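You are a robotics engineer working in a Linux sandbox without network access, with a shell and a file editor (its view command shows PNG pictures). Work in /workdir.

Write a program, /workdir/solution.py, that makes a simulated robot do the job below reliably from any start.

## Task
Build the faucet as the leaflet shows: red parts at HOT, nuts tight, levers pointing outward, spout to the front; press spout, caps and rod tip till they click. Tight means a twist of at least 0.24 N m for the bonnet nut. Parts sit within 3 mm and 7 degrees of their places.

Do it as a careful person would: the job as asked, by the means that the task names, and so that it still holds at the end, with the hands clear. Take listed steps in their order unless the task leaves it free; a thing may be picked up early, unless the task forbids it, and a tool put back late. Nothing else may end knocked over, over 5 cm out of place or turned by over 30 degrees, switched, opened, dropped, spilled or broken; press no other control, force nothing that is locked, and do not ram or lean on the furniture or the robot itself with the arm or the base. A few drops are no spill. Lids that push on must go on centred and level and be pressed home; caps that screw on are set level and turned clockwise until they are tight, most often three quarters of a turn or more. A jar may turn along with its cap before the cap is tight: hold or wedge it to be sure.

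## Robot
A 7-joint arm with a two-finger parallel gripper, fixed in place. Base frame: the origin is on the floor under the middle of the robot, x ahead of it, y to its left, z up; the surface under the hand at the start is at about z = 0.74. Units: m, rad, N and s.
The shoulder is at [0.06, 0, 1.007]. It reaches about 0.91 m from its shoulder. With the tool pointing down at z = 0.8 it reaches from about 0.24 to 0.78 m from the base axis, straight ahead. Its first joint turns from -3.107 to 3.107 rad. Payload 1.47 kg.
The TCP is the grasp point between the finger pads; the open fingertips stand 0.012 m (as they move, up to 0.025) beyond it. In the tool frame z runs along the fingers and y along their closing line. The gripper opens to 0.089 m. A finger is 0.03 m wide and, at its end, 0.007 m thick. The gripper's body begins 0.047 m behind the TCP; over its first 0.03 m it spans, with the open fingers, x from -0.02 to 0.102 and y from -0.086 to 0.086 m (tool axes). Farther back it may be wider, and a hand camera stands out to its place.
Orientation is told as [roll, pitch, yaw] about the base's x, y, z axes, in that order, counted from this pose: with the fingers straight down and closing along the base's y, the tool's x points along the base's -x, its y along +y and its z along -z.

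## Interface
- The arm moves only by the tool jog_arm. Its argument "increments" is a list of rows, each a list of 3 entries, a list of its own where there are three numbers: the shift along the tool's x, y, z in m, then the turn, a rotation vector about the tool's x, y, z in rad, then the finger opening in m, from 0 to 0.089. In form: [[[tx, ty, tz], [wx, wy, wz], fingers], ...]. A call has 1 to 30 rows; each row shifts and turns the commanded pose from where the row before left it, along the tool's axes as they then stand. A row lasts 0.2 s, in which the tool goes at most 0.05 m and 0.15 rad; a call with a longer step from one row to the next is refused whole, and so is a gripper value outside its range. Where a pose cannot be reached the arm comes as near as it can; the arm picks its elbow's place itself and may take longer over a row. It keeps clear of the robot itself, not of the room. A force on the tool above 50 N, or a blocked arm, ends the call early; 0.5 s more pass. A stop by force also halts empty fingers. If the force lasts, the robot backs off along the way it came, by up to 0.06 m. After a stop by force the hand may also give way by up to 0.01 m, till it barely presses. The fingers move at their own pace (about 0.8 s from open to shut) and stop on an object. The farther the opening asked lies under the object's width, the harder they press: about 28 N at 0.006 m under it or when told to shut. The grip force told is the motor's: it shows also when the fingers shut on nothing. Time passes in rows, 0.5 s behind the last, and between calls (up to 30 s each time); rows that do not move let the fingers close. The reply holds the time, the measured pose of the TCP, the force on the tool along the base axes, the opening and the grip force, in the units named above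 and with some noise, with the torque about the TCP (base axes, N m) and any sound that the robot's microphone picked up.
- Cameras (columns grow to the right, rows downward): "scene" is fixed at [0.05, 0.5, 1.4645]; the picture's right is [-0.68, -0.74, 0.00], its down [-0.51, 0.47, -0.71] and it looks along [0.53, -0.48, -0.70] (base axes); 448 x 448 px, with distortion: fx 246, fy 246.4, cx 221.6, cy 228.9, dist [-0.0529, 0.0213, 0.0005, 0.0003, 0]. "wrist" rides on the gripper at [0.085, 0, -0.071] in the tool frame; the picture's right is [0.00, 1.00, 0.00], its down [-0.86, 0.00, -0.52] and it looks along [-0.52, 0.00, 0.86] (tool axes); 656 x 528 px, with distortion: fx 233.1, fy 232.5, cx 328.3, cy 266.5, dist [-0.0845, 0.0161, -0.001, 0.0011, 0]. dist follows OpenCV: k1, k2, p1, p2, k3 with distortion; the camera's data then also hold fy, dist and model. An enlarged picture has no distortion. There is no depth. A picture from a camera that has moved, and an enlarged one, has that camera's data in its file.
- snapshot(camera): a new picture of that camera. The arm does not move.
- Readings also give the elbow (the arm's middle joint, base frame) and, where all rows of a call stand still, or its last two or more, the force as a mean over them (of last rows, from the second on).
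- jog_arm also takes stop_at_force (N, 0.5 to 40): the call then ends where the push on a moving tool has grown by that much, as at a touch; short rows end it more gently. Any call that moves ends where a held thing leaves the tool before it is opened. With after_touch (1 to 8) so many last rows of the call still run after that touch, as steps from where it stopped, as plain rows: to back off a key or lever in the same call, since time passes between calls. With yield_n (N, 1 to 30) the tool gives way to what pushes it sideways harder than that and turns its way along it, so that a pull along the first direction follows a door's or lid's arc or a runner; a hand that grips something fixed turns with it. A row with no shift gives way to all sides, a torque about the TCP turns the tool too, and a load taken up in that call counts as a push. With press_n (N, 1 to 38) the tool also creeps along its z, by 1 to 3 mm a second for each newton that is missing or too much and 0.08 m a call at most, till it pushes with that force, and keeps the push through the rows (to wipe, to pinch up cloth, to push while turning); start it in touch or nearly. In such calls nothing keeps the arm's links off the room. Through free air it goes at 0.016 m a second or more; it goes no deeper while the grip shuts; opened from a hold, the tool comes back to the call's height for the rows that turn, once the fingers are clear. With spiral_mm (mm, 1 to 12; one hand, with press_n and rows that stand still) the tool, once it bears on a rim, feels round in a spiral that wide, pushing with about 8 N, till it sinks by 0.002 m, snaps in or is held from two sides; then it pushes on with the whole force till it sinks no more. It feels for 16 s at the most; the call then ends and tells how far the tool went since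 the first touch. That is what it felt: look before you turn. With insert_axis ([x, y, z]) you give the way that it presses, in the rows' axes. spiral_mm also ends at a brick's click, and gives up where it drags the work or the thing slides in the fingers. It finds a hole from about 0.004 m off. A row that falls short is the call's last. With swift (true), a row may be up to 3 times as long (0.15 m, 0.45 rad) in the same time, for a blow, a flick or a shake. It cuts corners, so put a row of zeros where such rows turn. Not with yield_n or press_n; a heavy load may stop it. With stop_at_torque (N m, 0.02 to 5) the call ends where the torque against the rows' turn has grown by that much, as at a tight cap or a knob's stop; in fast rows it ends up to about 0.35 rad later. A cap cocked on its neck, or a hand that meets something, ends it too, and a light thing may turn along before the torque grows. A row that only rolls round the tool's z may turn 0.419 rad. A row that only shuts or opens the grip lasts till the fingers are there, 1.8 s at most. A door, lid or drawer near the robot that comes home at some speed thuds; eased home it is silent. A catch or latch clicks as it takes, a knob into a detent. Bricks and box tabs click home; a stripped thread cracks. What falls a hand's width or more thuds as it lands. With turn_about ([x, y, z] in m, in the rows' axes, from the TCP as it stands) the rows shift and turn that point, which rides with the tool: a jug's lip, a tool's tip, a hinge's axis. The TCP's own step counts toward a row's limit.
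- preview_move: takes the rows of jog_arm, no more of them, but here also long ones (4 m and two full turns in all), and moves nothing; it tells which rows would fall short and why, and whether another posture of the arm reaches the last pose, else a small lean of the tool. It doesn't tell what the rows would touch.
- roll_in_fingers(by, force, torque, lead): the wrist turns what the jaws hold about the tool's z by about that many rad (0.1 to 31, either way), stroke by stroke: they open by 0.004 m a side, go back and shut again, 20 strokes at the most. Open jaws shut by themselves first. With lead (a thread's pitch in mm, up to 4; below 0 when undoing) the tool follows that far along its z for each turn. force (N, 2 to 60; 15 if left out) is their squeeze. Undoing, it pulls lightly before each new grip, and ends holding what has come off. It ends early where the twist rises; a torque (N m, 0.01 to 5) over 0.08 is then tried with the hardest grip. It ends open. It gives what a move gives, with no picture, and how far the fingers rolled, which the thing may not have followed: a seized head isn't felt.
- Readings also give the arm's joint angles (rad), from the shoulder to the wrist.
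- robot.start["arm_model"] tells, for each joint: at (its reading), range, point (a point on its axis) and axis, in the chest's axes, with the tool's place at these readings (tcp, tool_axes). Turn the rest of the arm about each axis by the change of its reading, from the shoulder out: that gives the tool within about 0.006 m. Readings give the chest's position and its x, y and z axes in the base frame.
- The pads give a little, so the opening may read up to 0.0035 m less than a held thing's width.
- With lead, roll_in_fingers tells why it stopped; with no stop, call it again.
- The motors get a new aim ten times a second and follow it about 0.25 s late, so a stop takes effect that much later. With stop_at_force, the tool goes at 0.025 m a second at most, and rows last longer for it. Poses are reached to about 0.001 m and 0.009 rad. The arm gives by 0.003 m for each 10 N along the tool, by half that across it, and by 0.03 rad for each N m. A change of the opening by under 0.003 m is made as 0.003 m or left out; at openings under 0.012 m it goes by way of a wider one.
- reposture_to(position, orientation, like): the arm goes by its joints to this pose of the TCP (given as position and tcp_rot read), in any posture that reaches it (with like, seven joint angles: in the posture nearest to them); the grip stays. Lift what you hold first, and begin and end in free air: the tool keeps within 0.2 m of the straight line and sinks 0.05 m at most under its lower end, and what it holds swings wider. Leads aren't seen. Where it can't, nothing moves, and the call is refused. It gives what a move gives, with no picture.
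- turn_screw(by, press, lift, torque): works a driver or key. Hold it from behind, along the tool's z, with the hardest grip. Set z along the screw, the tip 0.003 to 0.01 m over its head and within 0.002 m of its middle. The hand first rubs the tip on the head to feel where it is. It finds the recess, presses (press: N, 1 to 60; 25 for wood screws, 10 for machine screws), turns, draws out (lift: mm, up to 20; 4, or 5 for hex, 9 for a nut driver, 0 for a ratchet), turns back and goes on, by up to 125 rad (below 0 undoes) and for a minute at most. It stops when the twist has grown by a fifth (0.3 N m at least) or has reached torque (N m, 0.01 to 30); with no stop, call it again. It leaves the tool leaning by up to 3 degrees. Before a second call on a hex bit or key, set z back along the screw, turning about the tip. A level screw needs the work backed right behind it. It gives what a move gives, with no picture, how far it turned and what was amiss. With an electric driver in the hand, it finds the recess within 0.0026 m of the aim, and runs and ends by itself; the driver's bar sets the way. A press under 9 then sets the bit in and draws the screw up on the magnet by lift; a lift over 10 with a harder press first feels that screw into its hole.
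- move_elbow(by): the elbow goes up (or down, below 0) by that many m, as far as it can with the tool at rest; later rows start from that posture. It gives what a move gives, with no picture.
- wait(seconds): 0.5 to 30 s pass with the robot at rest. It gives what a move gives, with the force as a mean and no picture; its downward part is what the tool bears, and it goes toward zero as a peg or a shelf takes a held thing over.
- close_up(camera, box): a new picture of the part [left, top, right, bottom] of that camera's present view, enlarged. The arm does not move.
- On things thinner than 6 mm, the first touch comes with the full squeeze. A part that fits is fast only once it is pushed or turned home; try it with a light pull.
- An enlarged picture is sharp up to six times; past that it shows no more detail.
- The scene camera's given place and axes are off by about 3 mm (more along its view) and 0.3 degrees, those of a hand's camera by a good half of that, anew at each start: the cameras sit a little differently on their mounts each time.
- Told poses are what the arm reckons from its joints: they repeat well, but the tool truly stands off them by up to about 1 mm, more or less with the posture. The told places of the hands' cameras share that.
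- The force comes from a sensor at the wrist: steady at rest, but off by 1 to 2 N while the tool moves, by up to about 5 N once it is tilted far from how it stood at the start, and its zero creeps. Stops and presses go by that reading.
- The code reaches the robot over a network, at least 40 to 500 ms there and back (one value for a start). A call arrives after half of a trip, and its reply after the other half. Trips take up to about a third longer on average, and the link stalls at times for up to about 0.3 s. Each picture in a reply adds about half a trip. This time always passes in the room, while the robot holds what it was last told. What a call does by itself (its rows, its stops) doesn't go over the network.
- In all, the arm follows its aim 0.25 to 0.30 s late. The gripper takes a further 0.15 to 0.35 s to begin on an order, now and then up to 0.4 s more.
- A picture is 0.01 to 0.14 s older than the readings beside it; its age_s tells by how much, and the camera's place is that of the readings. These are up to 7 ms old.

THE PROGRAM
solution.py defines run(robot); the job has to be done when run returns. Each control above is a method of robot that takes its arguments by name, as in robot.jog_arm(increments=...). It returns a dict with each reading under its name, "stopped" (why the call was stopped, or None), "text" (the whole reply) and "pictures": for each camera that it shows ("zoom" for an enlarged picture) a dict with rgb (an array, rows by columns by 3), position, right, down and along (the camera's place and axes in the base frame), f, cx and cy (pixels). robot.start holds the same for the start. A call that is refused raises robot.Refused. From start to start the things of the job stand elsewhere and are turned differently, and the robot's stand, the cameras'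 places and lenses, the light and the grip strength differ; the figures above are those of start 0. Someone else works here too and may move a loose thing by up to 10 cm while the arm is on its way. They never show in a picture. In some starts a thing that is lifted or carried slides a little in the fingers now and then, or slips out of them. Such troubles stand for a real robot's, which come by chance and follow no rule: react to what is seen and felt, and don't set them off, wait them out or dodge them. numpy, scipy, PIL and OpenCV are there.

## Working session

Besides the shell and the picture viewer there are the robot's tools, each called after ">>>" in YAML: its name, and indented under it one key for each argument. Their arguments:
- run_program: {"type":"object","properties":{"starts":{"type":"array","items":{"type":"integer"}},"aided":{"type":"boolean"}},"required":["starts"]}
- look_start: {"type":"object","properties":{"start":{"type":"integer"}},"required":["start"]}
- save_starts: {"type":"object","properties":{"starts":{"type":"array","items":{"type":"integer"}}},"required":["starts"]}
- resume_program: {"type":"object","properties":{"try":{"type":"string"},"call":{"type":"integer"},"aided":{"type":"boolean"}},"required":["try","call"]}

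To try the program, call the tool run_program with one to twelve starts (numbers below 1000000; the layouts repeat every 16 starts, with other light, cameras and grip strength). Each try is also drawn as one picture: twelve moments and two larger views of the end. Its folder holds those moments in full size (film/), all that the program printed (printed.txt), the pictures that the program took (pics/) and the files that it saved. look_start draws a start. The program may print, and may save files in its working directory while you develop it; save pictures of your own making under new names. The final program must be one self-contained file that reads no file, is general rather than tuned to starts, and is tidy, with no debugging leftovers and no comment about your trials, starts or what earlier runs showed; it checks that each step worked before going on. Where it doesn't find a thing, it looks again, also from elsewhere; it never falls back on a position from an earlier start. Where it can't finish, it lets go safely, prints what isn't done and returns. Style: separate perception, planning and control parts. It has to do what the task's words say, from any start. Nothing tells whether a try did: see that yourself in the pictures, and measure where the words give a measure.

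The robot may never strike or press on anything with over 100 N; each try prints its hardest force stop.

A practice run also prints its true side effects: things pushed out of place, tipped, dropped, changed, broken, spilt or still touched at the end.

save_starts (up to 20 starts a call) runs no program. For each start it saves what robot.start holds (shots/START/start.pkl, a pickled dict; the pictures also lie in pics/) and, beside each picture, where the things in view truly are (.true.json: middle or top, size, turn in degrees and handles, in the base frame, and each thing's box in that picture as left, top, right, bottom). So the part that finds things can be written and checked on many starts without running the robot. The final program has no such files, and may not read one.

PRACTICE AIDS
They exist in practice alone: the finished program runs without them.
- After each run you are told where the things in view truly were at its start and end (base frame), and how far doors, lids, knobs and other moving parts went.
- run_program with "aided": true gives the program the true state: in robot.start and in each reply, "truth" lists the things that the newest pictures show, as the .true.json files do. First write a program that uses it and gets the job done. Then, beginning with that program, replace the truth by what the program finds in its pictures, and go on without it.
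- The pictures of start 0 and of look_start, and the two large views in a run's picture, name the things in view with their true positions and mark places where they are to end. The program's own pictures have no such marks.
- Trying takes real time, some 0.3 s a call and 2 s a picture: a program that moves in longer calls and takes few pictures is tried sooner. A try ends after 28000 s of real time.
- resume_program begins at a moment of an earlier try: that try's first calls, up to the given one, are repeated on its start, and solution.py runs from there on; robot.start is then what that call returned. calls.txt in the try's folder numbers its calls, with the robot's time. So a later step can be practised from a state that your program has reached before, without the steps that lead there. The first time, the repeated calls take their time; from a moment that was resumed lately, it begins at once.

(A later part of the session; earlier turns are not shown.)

>>> run_program:
  starts: [216,217,218,219,220,221,222,223]

```text
start 216: the program ran to its end; ended at 1165 s after 582 calls; force stops 0; side effects: none; picture: runs/051_start216/film.png
truly, at the start (base frame, m): red cartridge middle [0.555, 0.286, 0.785], turned -45.0 degrees; chrome bell cover middle [0.741, 0.134, 0.762], turned 11.0 degrees; faucet lever middle [0.443, 0.131, 0.757], turned 126.0 degrees; blue cartridge middle [0.272, 0.569, 0.785], turned -45.0 degrees; chrome bell cover middle [-0.042, 0.462, 0.767], turned 34.0 degrees; faucet lever middle [0.102, 0.456, 0.757], turned 135.0 degrees; black base ring middle [0.293, 0.186, 0.754], turned 58.0 degrees; black base ring middle [0.187, 0.384, 0.754], turned 141.0 degrees; black base ring middle [0.414, 0.212, 0.754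], turned 40.0 degrees; drain lift rod middle [0.127, 0.58, 0.794], turned -45.0 degrees; bonnet nut middle [0.608, 0.233, 0.758], turned -45.0 degrees; red index cap middle [0.525, 0.351, 0.755], turned -37.0 degrees; bonnet nut middle [0.236, 0.614, 0.758], turned 51.0 degrees; blue index cap middle [0.105, 0.643, 0.755], turned 174.0 degrees; faucet spout middle [0.532, 0.066, 0.803], turned -45.0 degrees; brass rod tip middle [0.329, 0.309, 0.757], turned 148.0 degrees
truly, at the end (base frame, m): chrome bell cover middle [0.306, 0.464, 0.801], turned 69.0 degrees; faucet lever middle [0.467, 0.302, 0.833], turned -45.0 degrees; chrome bell cover middle [0.45, 0.32, 0.801], turned -34.0 degrees; faucet lever middle [0.288, 0.482, 0.833], turned 135.0 degrees; black base ring middle [0.45, 0.32, 0.774], turned 54.0 degrees; black base ring middle [0.306, 0.464, 0.774], turned 135.0 degrees; black base ring middle [0.378, 0.392, 0.774], turned 35.0 degrees; drain lift rod middle [0.404, 0.418, 0.814], turned -72.0 degrees; red index cap middle [0.306, 0.464, 0.848], turned 21.0 degrees; blue index cap middle [0.45, 0.32, 0.848], turned 119.0 degrees; faucet spout middle [0.35, 0.363, 0.834], turned -45.0 degrees; brass rod tip middle [0.404, 0.418, 0.862], turned 150.0 degrees; faucet deck middle [0.378, 0.392, 0.777], turned -45.0 degrees; faucet leaflet middle [0.583, 0.52, 0.873], turned -42.0 degrees; faucet parts board middle [0.336, 0.35, 0.756], turned -45.0 degrees
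ring (stub): the ring has moved
The faucet is built.

start 217: the program ran to its end; ended at 1248 s after 600 calls; force stops 0; side effects: none; picture: runs/051_start217/film.png
truly, at the start (base frame, m): red cartridge middle [0.626, 0.287, 0.785], turned -45.0 degrees; chrome bell cover middle [0.757, 0.136, 0.77], turned -148.0 degrees; faucet lever middle [0.513, 0.117, 0.757], turned -45.0 degrees; blue cartridge middle [0.343, 0.569, 0.785], turned -45.0 degrees; chrome bell cover middle [0.11, 0.603, 0.771], turned 153.0 degrees; faucet lever middle [0.173, 0.456, 0.757], turned 135.0 degrees; black base ring middle [0.008, 0.498, 0.75], turned 82.0 degrees; black base ring middle [0.231, 0.353, 0.754], turned 161.0 degrees; black base ring middle [0.616, 0.352, 0.754], turned -135.0 degrees; drain lift rod middle [0.198, 0.58, 0.794], turned -45.0 degrees; bonnet nut middle [0.679, 0.234, 0.758], turned -45.0 degrees; red index cap middle [0.466, 0.251, 0.755], turned -92.0 degrees; bonnet nut middle [0.29, 0.622, 0.758], turned -45.0 degrees; blue index cap middle [0.226, 0.679, 0.755], turned 34.0 degrees; faucet spout middle [0.627, 0.08, 0.765], turned 48.0 degrees; brass rod tip middle [0.306, 0.384, 0.757], turned -47.0 degrees
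truly, at the end (base frame, m): chrome bell cover middle [0.522, 0.32, 0.801], turned -94.0 degrees; faucet lever middle [0.539, 0.302, 0.833], turned -45.0 degrees; chrome bell cover middle [0.377, 0.464, 0.801], turned 123.0 degrees; faucet lever middle [0.359, 0.482, 0.833], turned 135.0 degrees; black base ring middle [0.521, 0.32, 0.774], turned 69.0 degrees; black base ring middle [0.376, 0.464, 0.774], turned 153.0 degrees; black base ring middle [0.449, 0.392, 0.774], turned -174.0 degrees; drain lift rod middle [0.475, 0.419, 0.814], turned -78.0 degrees; red index cap middle [0.377, 0.464, 0.848], turned -120.0 degrees; blue index cap middle [0.521, 0.32, 0.848], turned -7.0 degrees; faucet spout middle [0.42, 0.364, 0.834], turned -45.0 degrees; brass rod tip middle [0.475, 0.419, 0.862], turned -91.0 degrees; faucet deck middle [0.449, 0.392, 0.777], turned -45.0 degrees; faucet leaflet middle [0.681, 0.547, 0.873], turned -57.0 degrees; faucet parts board middle [0.406, 0.35, 0.756], turned -45.0 degrees
blue cartridge (right): the part left the fingers
The faucet is built.

start 218: the program ran to its end; ended at 1242 s after 633 calls; force stops 0; side effects: none; picture: runs/051_start218/film.png
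truly, at the start (base frame, m): red cartridge middle [0.661, 0.18, 0.785], turned -45.0 degrees; chrome bell cover middle [0.744, -0.059, 0.762], turned 137.0 degrees; faucet lever middle [0.548, 0.011, 0.757], turned -45.0 degrees; blue cartridge middle [0.378, 0.463, 0.785], turned -45.0 degrees; chrome bell cover middle [0.184, 0.248, 0.768], turned 85.0 degrees; faucet lever middle [0.221, 0.35, 0.757], turned -43.0 degrees; black base ring middle [0.186, 0.445, 0.754], turned -49.0 degrees; black base ring middle [0.306, 0.378, 0.754], turned 60.0 degrees; black base ring middle [0.445, 0.084, 0.754], turned 49.0 degrees; bonnet nut middle [0.714, 0.127, 0.758], turned -45.0 degrees; red index cap middle [0.337, 0.303, 0.755], turned -163.0 degrees; bonnet nut middle [0.325, 0.516, 0.758], turned -45.0 degrees; faucet spout middle [0.638, -0.041, 0.803], turned -45.0 degrees; brass rod tip middle [0.405, 0.175, 0.757], turned 172.0 degrees; faucet deck middle [0.484, 0.286, 0.777], turned -45.0 degrees; faucet parts board middle [0.442, 0.244, 0.756], turned -45.0 degrees
truly, at the end (base frame, m): chrome bell cover middle [0.412, 0.358, 0.801], turned -159.0 degrees; faucet lever middle [0.575, 0.196, 0.833], turned -45.0 degrees; chrome bell cover middle [0.557, 0.214, 0.801], turned 61.0 degrees; faucet lever middle [0.394, 0.377, 0.833], turned 135.0 degrees; black base ring middle [0.556, 0.214, 0.774], turned -95.0 degrees; black base ring middle [0.412, 0.358, 0.774], turned 23.0 degrees; black base ring middle [0.484, 0.286, 0.774], turned 75.0 degrees; drain lift rod middle [0.511, 0.312, 0.814], turned -79.0 degrees; red index cap middle [0.412, 0.358, 0.848], turned -125.0 degrees; blue index cap middle [0.557, 0.214, 0.848], turned -137.0 degrees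; faucet spout middle [0.455, 0.258, 0.834], turned -45.0 degrees; brass rod tip middle [0.511, 0.312, 0.862], turned -179.0 degrees; faucet deck middle [0.484, 0.286, 0.777], turned -45.0 degrees; faucet leaflet middle [0.677, 0.447, 0.873], turned -48.0 degrees; faucet parts board middle [0.442, 0.244, 0.756], turned -45.0 degrees
nut (right): the part left the fingers
The faucet is built.

start 219: the program ran to its end; ended at 1107 s after 572 calls; force stops 0; side effects: none; picture: runs/051_start219/film.png
truly, at the start (base frame, m): red cartridge middle [0.696, 0.287, 0.785], turned -45.0 degrees; chrome bell cover middle [0.808, 0.074, 0.762], turned 33.0 degrees; faucet lever middle [0.583, 0.117, 0.757], turned -45.0 degrees; blue cartridge middle [0.413, 0.569, 0.785], turned -45.0 degrees; chrome bell cover middle [0.276, 0.653, 0.771], turned -64.0 degrees; faucet lever middle [0.244, 0.456, 0.757], turned 135.0 degrees; black base ring middle [0.353, 0.263, 0.754], turned -46.0 degrees; black base ring middle [0.289, 0.36, 0.754], turned 77.0 degrees; black base ring middle [0.633, 0.209, 0.754], turned -45.0 degrees; drain lift rod middle [0.268, 0.58, 0.794], turned -45.0 degrees; bonnet nut middle [0.756, 0.246, 0.758], turned 109.0 degrees; red index cap middle [0.562, 0.223, 0.755], turned -94.0 degrees; bonnet nut middle [0.36, 0.622, 0.758], turned -45.0 degrees; blue index cap middle [0.393, 0.648, 0.755], turned -147.0 degrees; faucet spout middle [0.673, 0.066, 0.803], turned -45.0 degrees; brass rod tip middle [0.51, 0.253, 0.757], turned 92.0 degrees
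truly, at the end (base frame, m): chrome bell cover middle [0.591, 0.319, 0.801], turned 62.0 degrees; faucet lever middle [0.609, 0.302, 0.833], turned -45.0 degrees; chrome bell cover middle [0.447, 0.464, 0.801], turned -81.0 degrees; faucet lever middle [0.429, 0.482, 0.833], turned 135.0 degrees; black base ring middle [0.592, 0.32, 0.774], turned -53.0 degrees; black base ring middle [0.447, 0.465, 0.774], turned 72.0 degrees; black base ring middle [0.519, 0.392, 0.774], turned -18.0 degrees; drain lift rod middle [0.546, 0.419, 0.814], turned -67.0 degrees; red index cap middle [0.447, 0.465, 0.848], turned -55.0 degrees; blue index cap middle [0.591, 0.32, 0.848], turned -170.0 degrees; faucet spout middle [0.491, 0.364, 0.834], turned -45.0 degrees; brass rod tip middle [0.546, 0.419, 0.862], turned 139.0 degrees; faucet deck middle [0.519, 0.392, 0.777], turned -45.0 degrees; faucet leaflet middle [0.656, 0.633, 0.873], turned -46.0 degrees; faucet parts board middle [0.477, 0.35, 0.756], turned -45.0 degrees
bell (right): the bell has moved
The faucet is built.

start 220: the program ran to its end; ended at 1397 s after 615 calls; force stops 0; side effects: none; picture: runs/051_start220/film.png
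truly, at the start (base frame, m): red cartridge middle [0.626, 0.357, 0.785], turned -45.0 degrees; chrome bell cover middle [0.799, 0.211, 0.762], turned 99.0 degrees; faucet lever middle [0.528, 0.199, 0.757], turned 117.0 degrees; blue cartridge middle [0.343, 0.64, 0.785], turned -45.0 degrees; chrome bell cover middle [0.013, 0.601, 0.768], turned -123.0 degrees; faucet lever middle [0.173, 0.527, 0.757], turned 135.0 degrees; black base ring middle [0.114, 0.489, 0.754], turned -35.0 degrees; black base ring middle [0.419, 0.226, 0.754], turned 95.0 degrees; black base ring middle [0.562, 0.28, 0.754], turned -45.0 degrees; drain lift rod middle [0.198, 0.651, 0.794], turned -45.0 degrees; bonnet nut middle [0.684, 0.294, 0.758], turned 58.0 degrees; red index cap middle [0.469, 0.32, 0.755], turned -146.0 degrees; bonnet nut middle [0.29, 0.693, 0.758], turned -45.0 degrees; blue index cap middle [0.111, 0.665, 0.755], turned -48.0 degrees; faucet spout middle [0.608, 0.115, 0.765], turned 50.0 degrees; brass rod tip middle [0.317, 0.34, 0.757], turned 174.0 degrees
truly, at the end (base frame, m): chrome bell cover middle [0.376, 0.535, 0.801], turned 136.0 degrees; faucet lever middle [0.538, 0.373, 0.833], turned -45.0 degrees; chrome bell cover middle [0.52, 0.39, 0.801], turned -179.0 degrees; faucet lever middle [0.358, 0.553, 0.833], turned 134.0 degrees; black base ring middle [0.377, 0.536, 0.774], turned -67.0 degrees; black base ring middle [0.521, 0.391, 0.774], turned 114.0 degrees; black base ring middle [0.449, 0.463, 0.774], turned -30.0 degrees; drain lift rod middle [0.475, 0.49, 0.814], turned -79.0 degrees; red index cap middle [0.376, 0.535, 0.848], turned -175.0 degrees; blue index cap middle [0.52, 0.391, 0.848], turned -95.0 degrees; faucet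 spout middle [0.42, 0.434, 0.834], turned -45.0 degrees; brass rod tip middle [0.475, 0.49, 0.862], turned 163.0 degrees; faucet deck middle [0.449, 0.463, 0.777], turned -45.0 degrees; faucet leaflet middle [0.638, 0.636, 0.873], turned -39.0 degrees; faucet parts board middle [0.406, 0.421, 0.756], turned -45.0 degrees
nut (right): the fingers missed the nut
The faucet is built.

start 221: the program ran to its end; ended at 1164 s after 548 calls; force stops 0; side effects: none; picture: runs/051_start221/film.png
truly, at the start (base frame, m): red cartridge middle [0.595, -0.19, 0.785], turned -90.0 degrees; chrome bell cover middle [0.606, -0.377, 0.771], turned -1.0 degrees; faucet lever middle [0.378, -0.234, 0.757], turned -171.0 degrees; blue cartridge middle [0.595, 0.21, 0.785], turned -90.0 degrees; chrome bell cover middle [0.326, 0.245, 0.771], turned 70.0 degrees; faucet lever middle [0.395, 0.25, 0.757], turned 90.0 degrees; black base ring middle [0.305, 0.337, 0.751], turned -22.0 degrees; black base ring middle [0.364, 0.105, 0.754], turned -70.0 degrees; black base ring middle [0.385, -0.167, 0.754], turned -88.0 degrees; drain lift rod middle [0.5, 0.32, 0.794], turned -90.0 degrees; bonnet nut middle [0.595, -0.265, 0.758], turned -90.0 degrees; red index cap middle [0.623, -0.116, 0.755], turned -180.0 degrees; bonnet nut middle [0.579, 0.278, 0.758], turned -157.0 degrees; blue index cap middle [0.588, 0.399, 0.755], turned -6.0 degrees; faucet spout middle [0.423, -0.33, 0.803], turned -90.0 degrees; brass rod tip middle [0.432, 0.002, 0.757], turned 54.0 degrees
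truly, at the end (base frame, m): chrome bell cover middle [0.545, -0.092, 0.801], turned 21.0 degrees; faucet lever middle [0.544, -0.117, 0.833], turned -90.0 degrees; chrome bell cover middle [0.544, 0.112, 0.801], turned 37.0 degrees; faucet lever middle [0.544, 0.137, 0.833], turned 90.0 degrees; black base ring middle [0.545, -0.092, 0.774], turned -59.0 degrees; black base ring middle [0.545, 0.112, 0.774], turned -77.0 degrees; black base ring middle [0.545, 0.01, 0.774], turned -56.0 degrees; drain lift rod middle [0.581, 0.01, 0.814], turned -130.0 degrees; red index cap middle [0.544, 0.111, 0.848], turned -157.0 degrees; blue index cap middle [0.544, -0.092, 0.848], turned -45.0 degrees; faucet spout middle [0.504, 0.01, 0.834], turned -91.0 degrees; brass rod tip middle [0.581, 0.01, 0.862], turned 54.0 degrees; faucet deck middle [0.544, 0.01, 0.777], turned -90.0 degrees; faucet leaflet middle [0.815, -0.004, 0.873], turned -75.0 degrees; faucet parts board middle [0.485, 0.01, 0.756], turned -90.0 degrees
The faucet is built.

start 222: the program ran to its end; ended at 1192 s after 588 calls; force stops 0; side effects: none; picture: runs/051_start222/film.png
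truly, at the start (base frame, m): red cartridge middle [0.545, -0.29, 0.785], turned -90.0 degrees; chrome bell cover middle [0.49, -0.421, 0.771], turned 100.0 degrees; faucet lever middle [0.345, -0.33, 0.757], turned -90.0 degrees; blue cartridge middle [0.545, 0.11, 0.785], turned -90.0 degrees; chrome bell cover middle [0.281, 0.224, 0.771], turned -69.0 degrees; faucet lever middle [0.357, 0.149, 0.757], turned -6.0 degrees; black base ring middle [0.456, 0.284, 0.754], turned 105.0 degrees; black base ring middle [0.314, 0.006, 0.754], turned -29.0 degrees; black base ring middle [0.416, -0.295, 0.754], turned -152.0 degrees; drain lift rod middle [0.45, 0.22, 0.794], turned -90.0 degrees; bonnet nut middle [0.545, -0.365, 0.758], turned -90.0 degrees; red index cap middle [0.406, -0.233, 0.755], turned 172.0 degrees; bonnet nut middle [0.545, 0.185, 0.758], turned -90.0 degrees; blue index cap middle [0.376, 0.299, 0.755], turned 162.0 degrees; faucet spout middle [0.373, -0.43, 0.803], turned -90.0 degrees; brass rod tip middle [0.385, -0.166, 0.757], turned -5.0 degrees
truly, at the end (base frame, m): chrome bell cover middle [0.494, -0.192, 0.801], turned 124.0 degrees; faucet lever middle [0.494, -0.217, 0.833], turned -90.0 degrees; chrome bell cover middle [0.494, 0.013, 0.801], turned -117.0 degrees; faucet lever middle [0.494, 0.038, 0.833], turned 90.0 degrees; black base ring middle [0.495, -0.192, 0.774], turned 54.0 degrees; black base ring middle [0.494, 0.012, 0.774], turned -2.0 degrees; black base ring middle [0.494, -0.09, 0.774], turned -119.0 degrees; drain lift rod middle [0.532, -0.09, 0.814], turned -134.0 degrees; red index cap middle [0.494, 0.012, 0.848], turned -154.0 degrees; blue index cap middle [0.494, -0.192, 0.848], turned 99.0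 degrees; faucet spout middle [0.454, -0.09, 0.834], turned -91.0 degrees; brass rod tip middle [0.532, -0.09, 0.862], turned 30.0 degrees; faucet leaflet middle [0.727, -0.059, 0.873], turned -94.0 degrees; faucet deck middle [0.494, -0.09, 0.777], turned -90.0 degrees; faucet parts board middle [0.435, -0.09, 0.756], turned -90.0 degrees
ring (left): the ring has moved
The faucet is built.

start 223: the program ran to its end; ended at 1068 s after 565 calls; force stops 0; side effects: none; picture: runs/051_start223/film.png
truly, at the start (base frame, m): red cartridge middle [0.732, 0.251, 0.785], turned -45.0 degrees; chrome bell cover middle [0.863, 0.065, 0.762], turned 37.0 degrees; faucet lever middle [0.619, 0.081, 0.757], turned -45.0 degrees; blue cartridge middle [0.449, 0.534, 0.785], turned -45.0 degrees; chrome bell cover middle [0.142, 0.425, 0.767], turned 65.0 degrees; faucet lever middle [0.279, 0.421, 0.757], turned 135.0 degrees; black base ring middle [0.368, 0.258, 0.754], turned -153.0 degrees; black base ring middle [0.344, 0.342, 0.754], turned 61.0 degrees; black base ring middle [0.667, 0.206, 0.754], turned 46.0 degrees; drain lift rod middle [0.304, 0.545, 0.794], turned -45.0 degrees; bonnet nut middle [0.785, 0.198, 0.758], turned -45.0 degrees; red index cap middle [0.555, 0.21, 0.755], turned 28.0 degrees; bonnet nut middle [0.393, 0.601, 0.758], turned 9.0 degrees; blue index cap middle [0.373, 0.539, 0.755], turned 69.0 degrees; faucet spout middle [0.709, 0.031, 0.803], turned -45.0 degrees; brass rod tip middle [0.47, 0.207, 0.757], turned 50.0 degrees
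truly, at the end (base frame, m): chrome bell cover middle [0.483, 0.43, 0.801], turned 95.0 degrees; faucet lever middle [0.644, 0.266, 0.833], turned -45.0 degrees; chrome bell cover middle [0.627, 0.285, 0.801], turned 7.0 degrees; faucet lever middle [0.465, 0.447, 0.833], turned 135.0 degrees; black base ring middle [0.627, 0.285, 0.774], turned -163.0 degrees; black base ring middle [0.483, 0.43, 0.774], turned 54.0 degrees; black base ring middle [0.554, 0.357, 0.774], turned 114.0 degrees; drain lift rod middle [0.581, 0.383, 0.814], turned -78.0 degrees; red index cap middle [0.483, 0.429, 0.848], turned 75.0 degrees; blue index cap middle [0.626, 0.284, 0.848], turned 42.0 degrees; faucet spout middle [0.526, 0.328, 0.834], turned -45.0 degrees; brass rod tip middle [0.581, 0.383, 0.862], turned 56.0 degrees; faucet deck middle [0.555, 0.357, 0.777], turned -45.0 degrees; faucet leaflet middle [0.725, 0.535, 0.873], turned -48.0 degrees; faucet parts board middle [0.513, 0.315, 0.756], turned -45.0 degrees
The faucet is built.
```

```bash
cd /workdir && cmp solution.py /tmp/solution_v11.py && echo same-as-tested; ls runs/051_start220; grep -n "roll_in" runs/051_start220/calls.txt | head -12; for d in runs/050_* runs/051_*; do echo "$d: $(tr '\n' '|' < $d/printed.txt)"; done
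```

```text
same-as-tested
calls.txt
film
film.png
pics
printed.txt
solution.py
204:204 463.3 s roll_in_fingers
205:205 511.3 s roll_in_fingers
206:206 524.7 s roll_in_fingers
267:267 707.9 s roll_in_fingers
268:268 756.3 s roll_in_fingers
269:269 769.5 s roll_in_fingers
runs/050_start208: ring (right): the part left the fingers|blue cap (right): the part left the fingers|The faucet is built.|
runs/050_start209: nut (left): the part left the fingers|The faucet is built.|
runs/050_start210: The faucet is built.|
runs/050_start211: The faucet is built.|
runs/050_start212: lever (left): the part left the fingers|The faucet is built.|
runs/050_start213: bell (left): the part left the fingers|lever (left): the lever has moved|The faucet is built.|
runs/050_start214: red cap (left): the red cap has moved|The faucet is built.|
runs/050_start215: The faucet is built.|
runs/051_start216: ring (stub): the ring has moved|The faucet is built.|
runs/051_start217: blue cartridge (right): the part left the fingers|The faucet is built.|
runs/051_start218: nut (right): the part left the fingers|The faucet is built.|
runs/051_start219: bell (right): the bell has moved|The faucet is built.|
runs/051_start220: nut (right): the fingers missed the nut|The faucet is built.|
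runs/051_start221: The faucet is built.|
runs/051_start222: ring (left): the ring has moved|The faucet is built.|
runs/051_start223: The faucet is built.|
```

View /workdir/runs/051_start220/film.png

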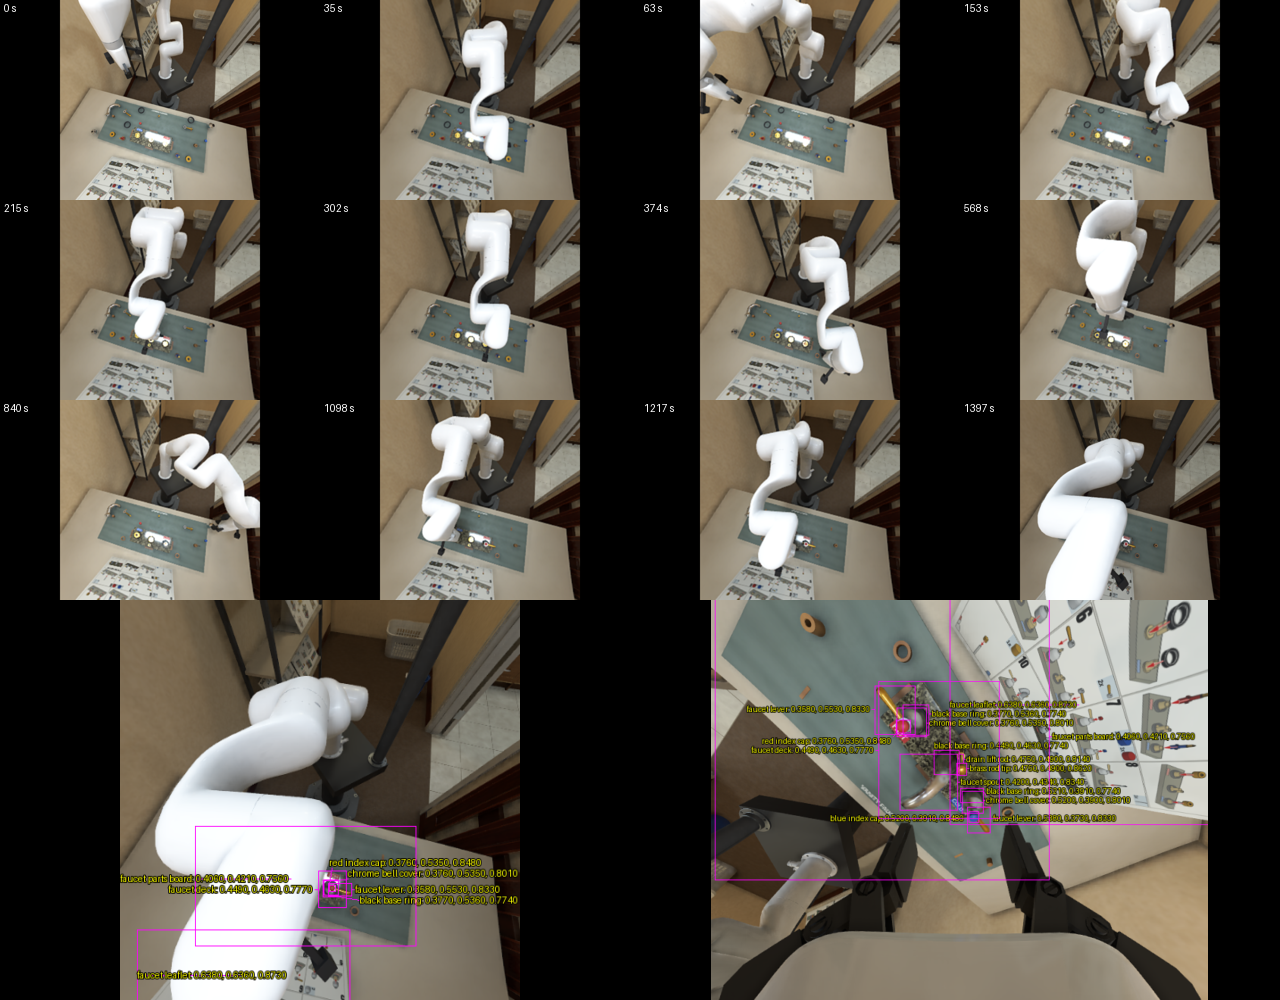

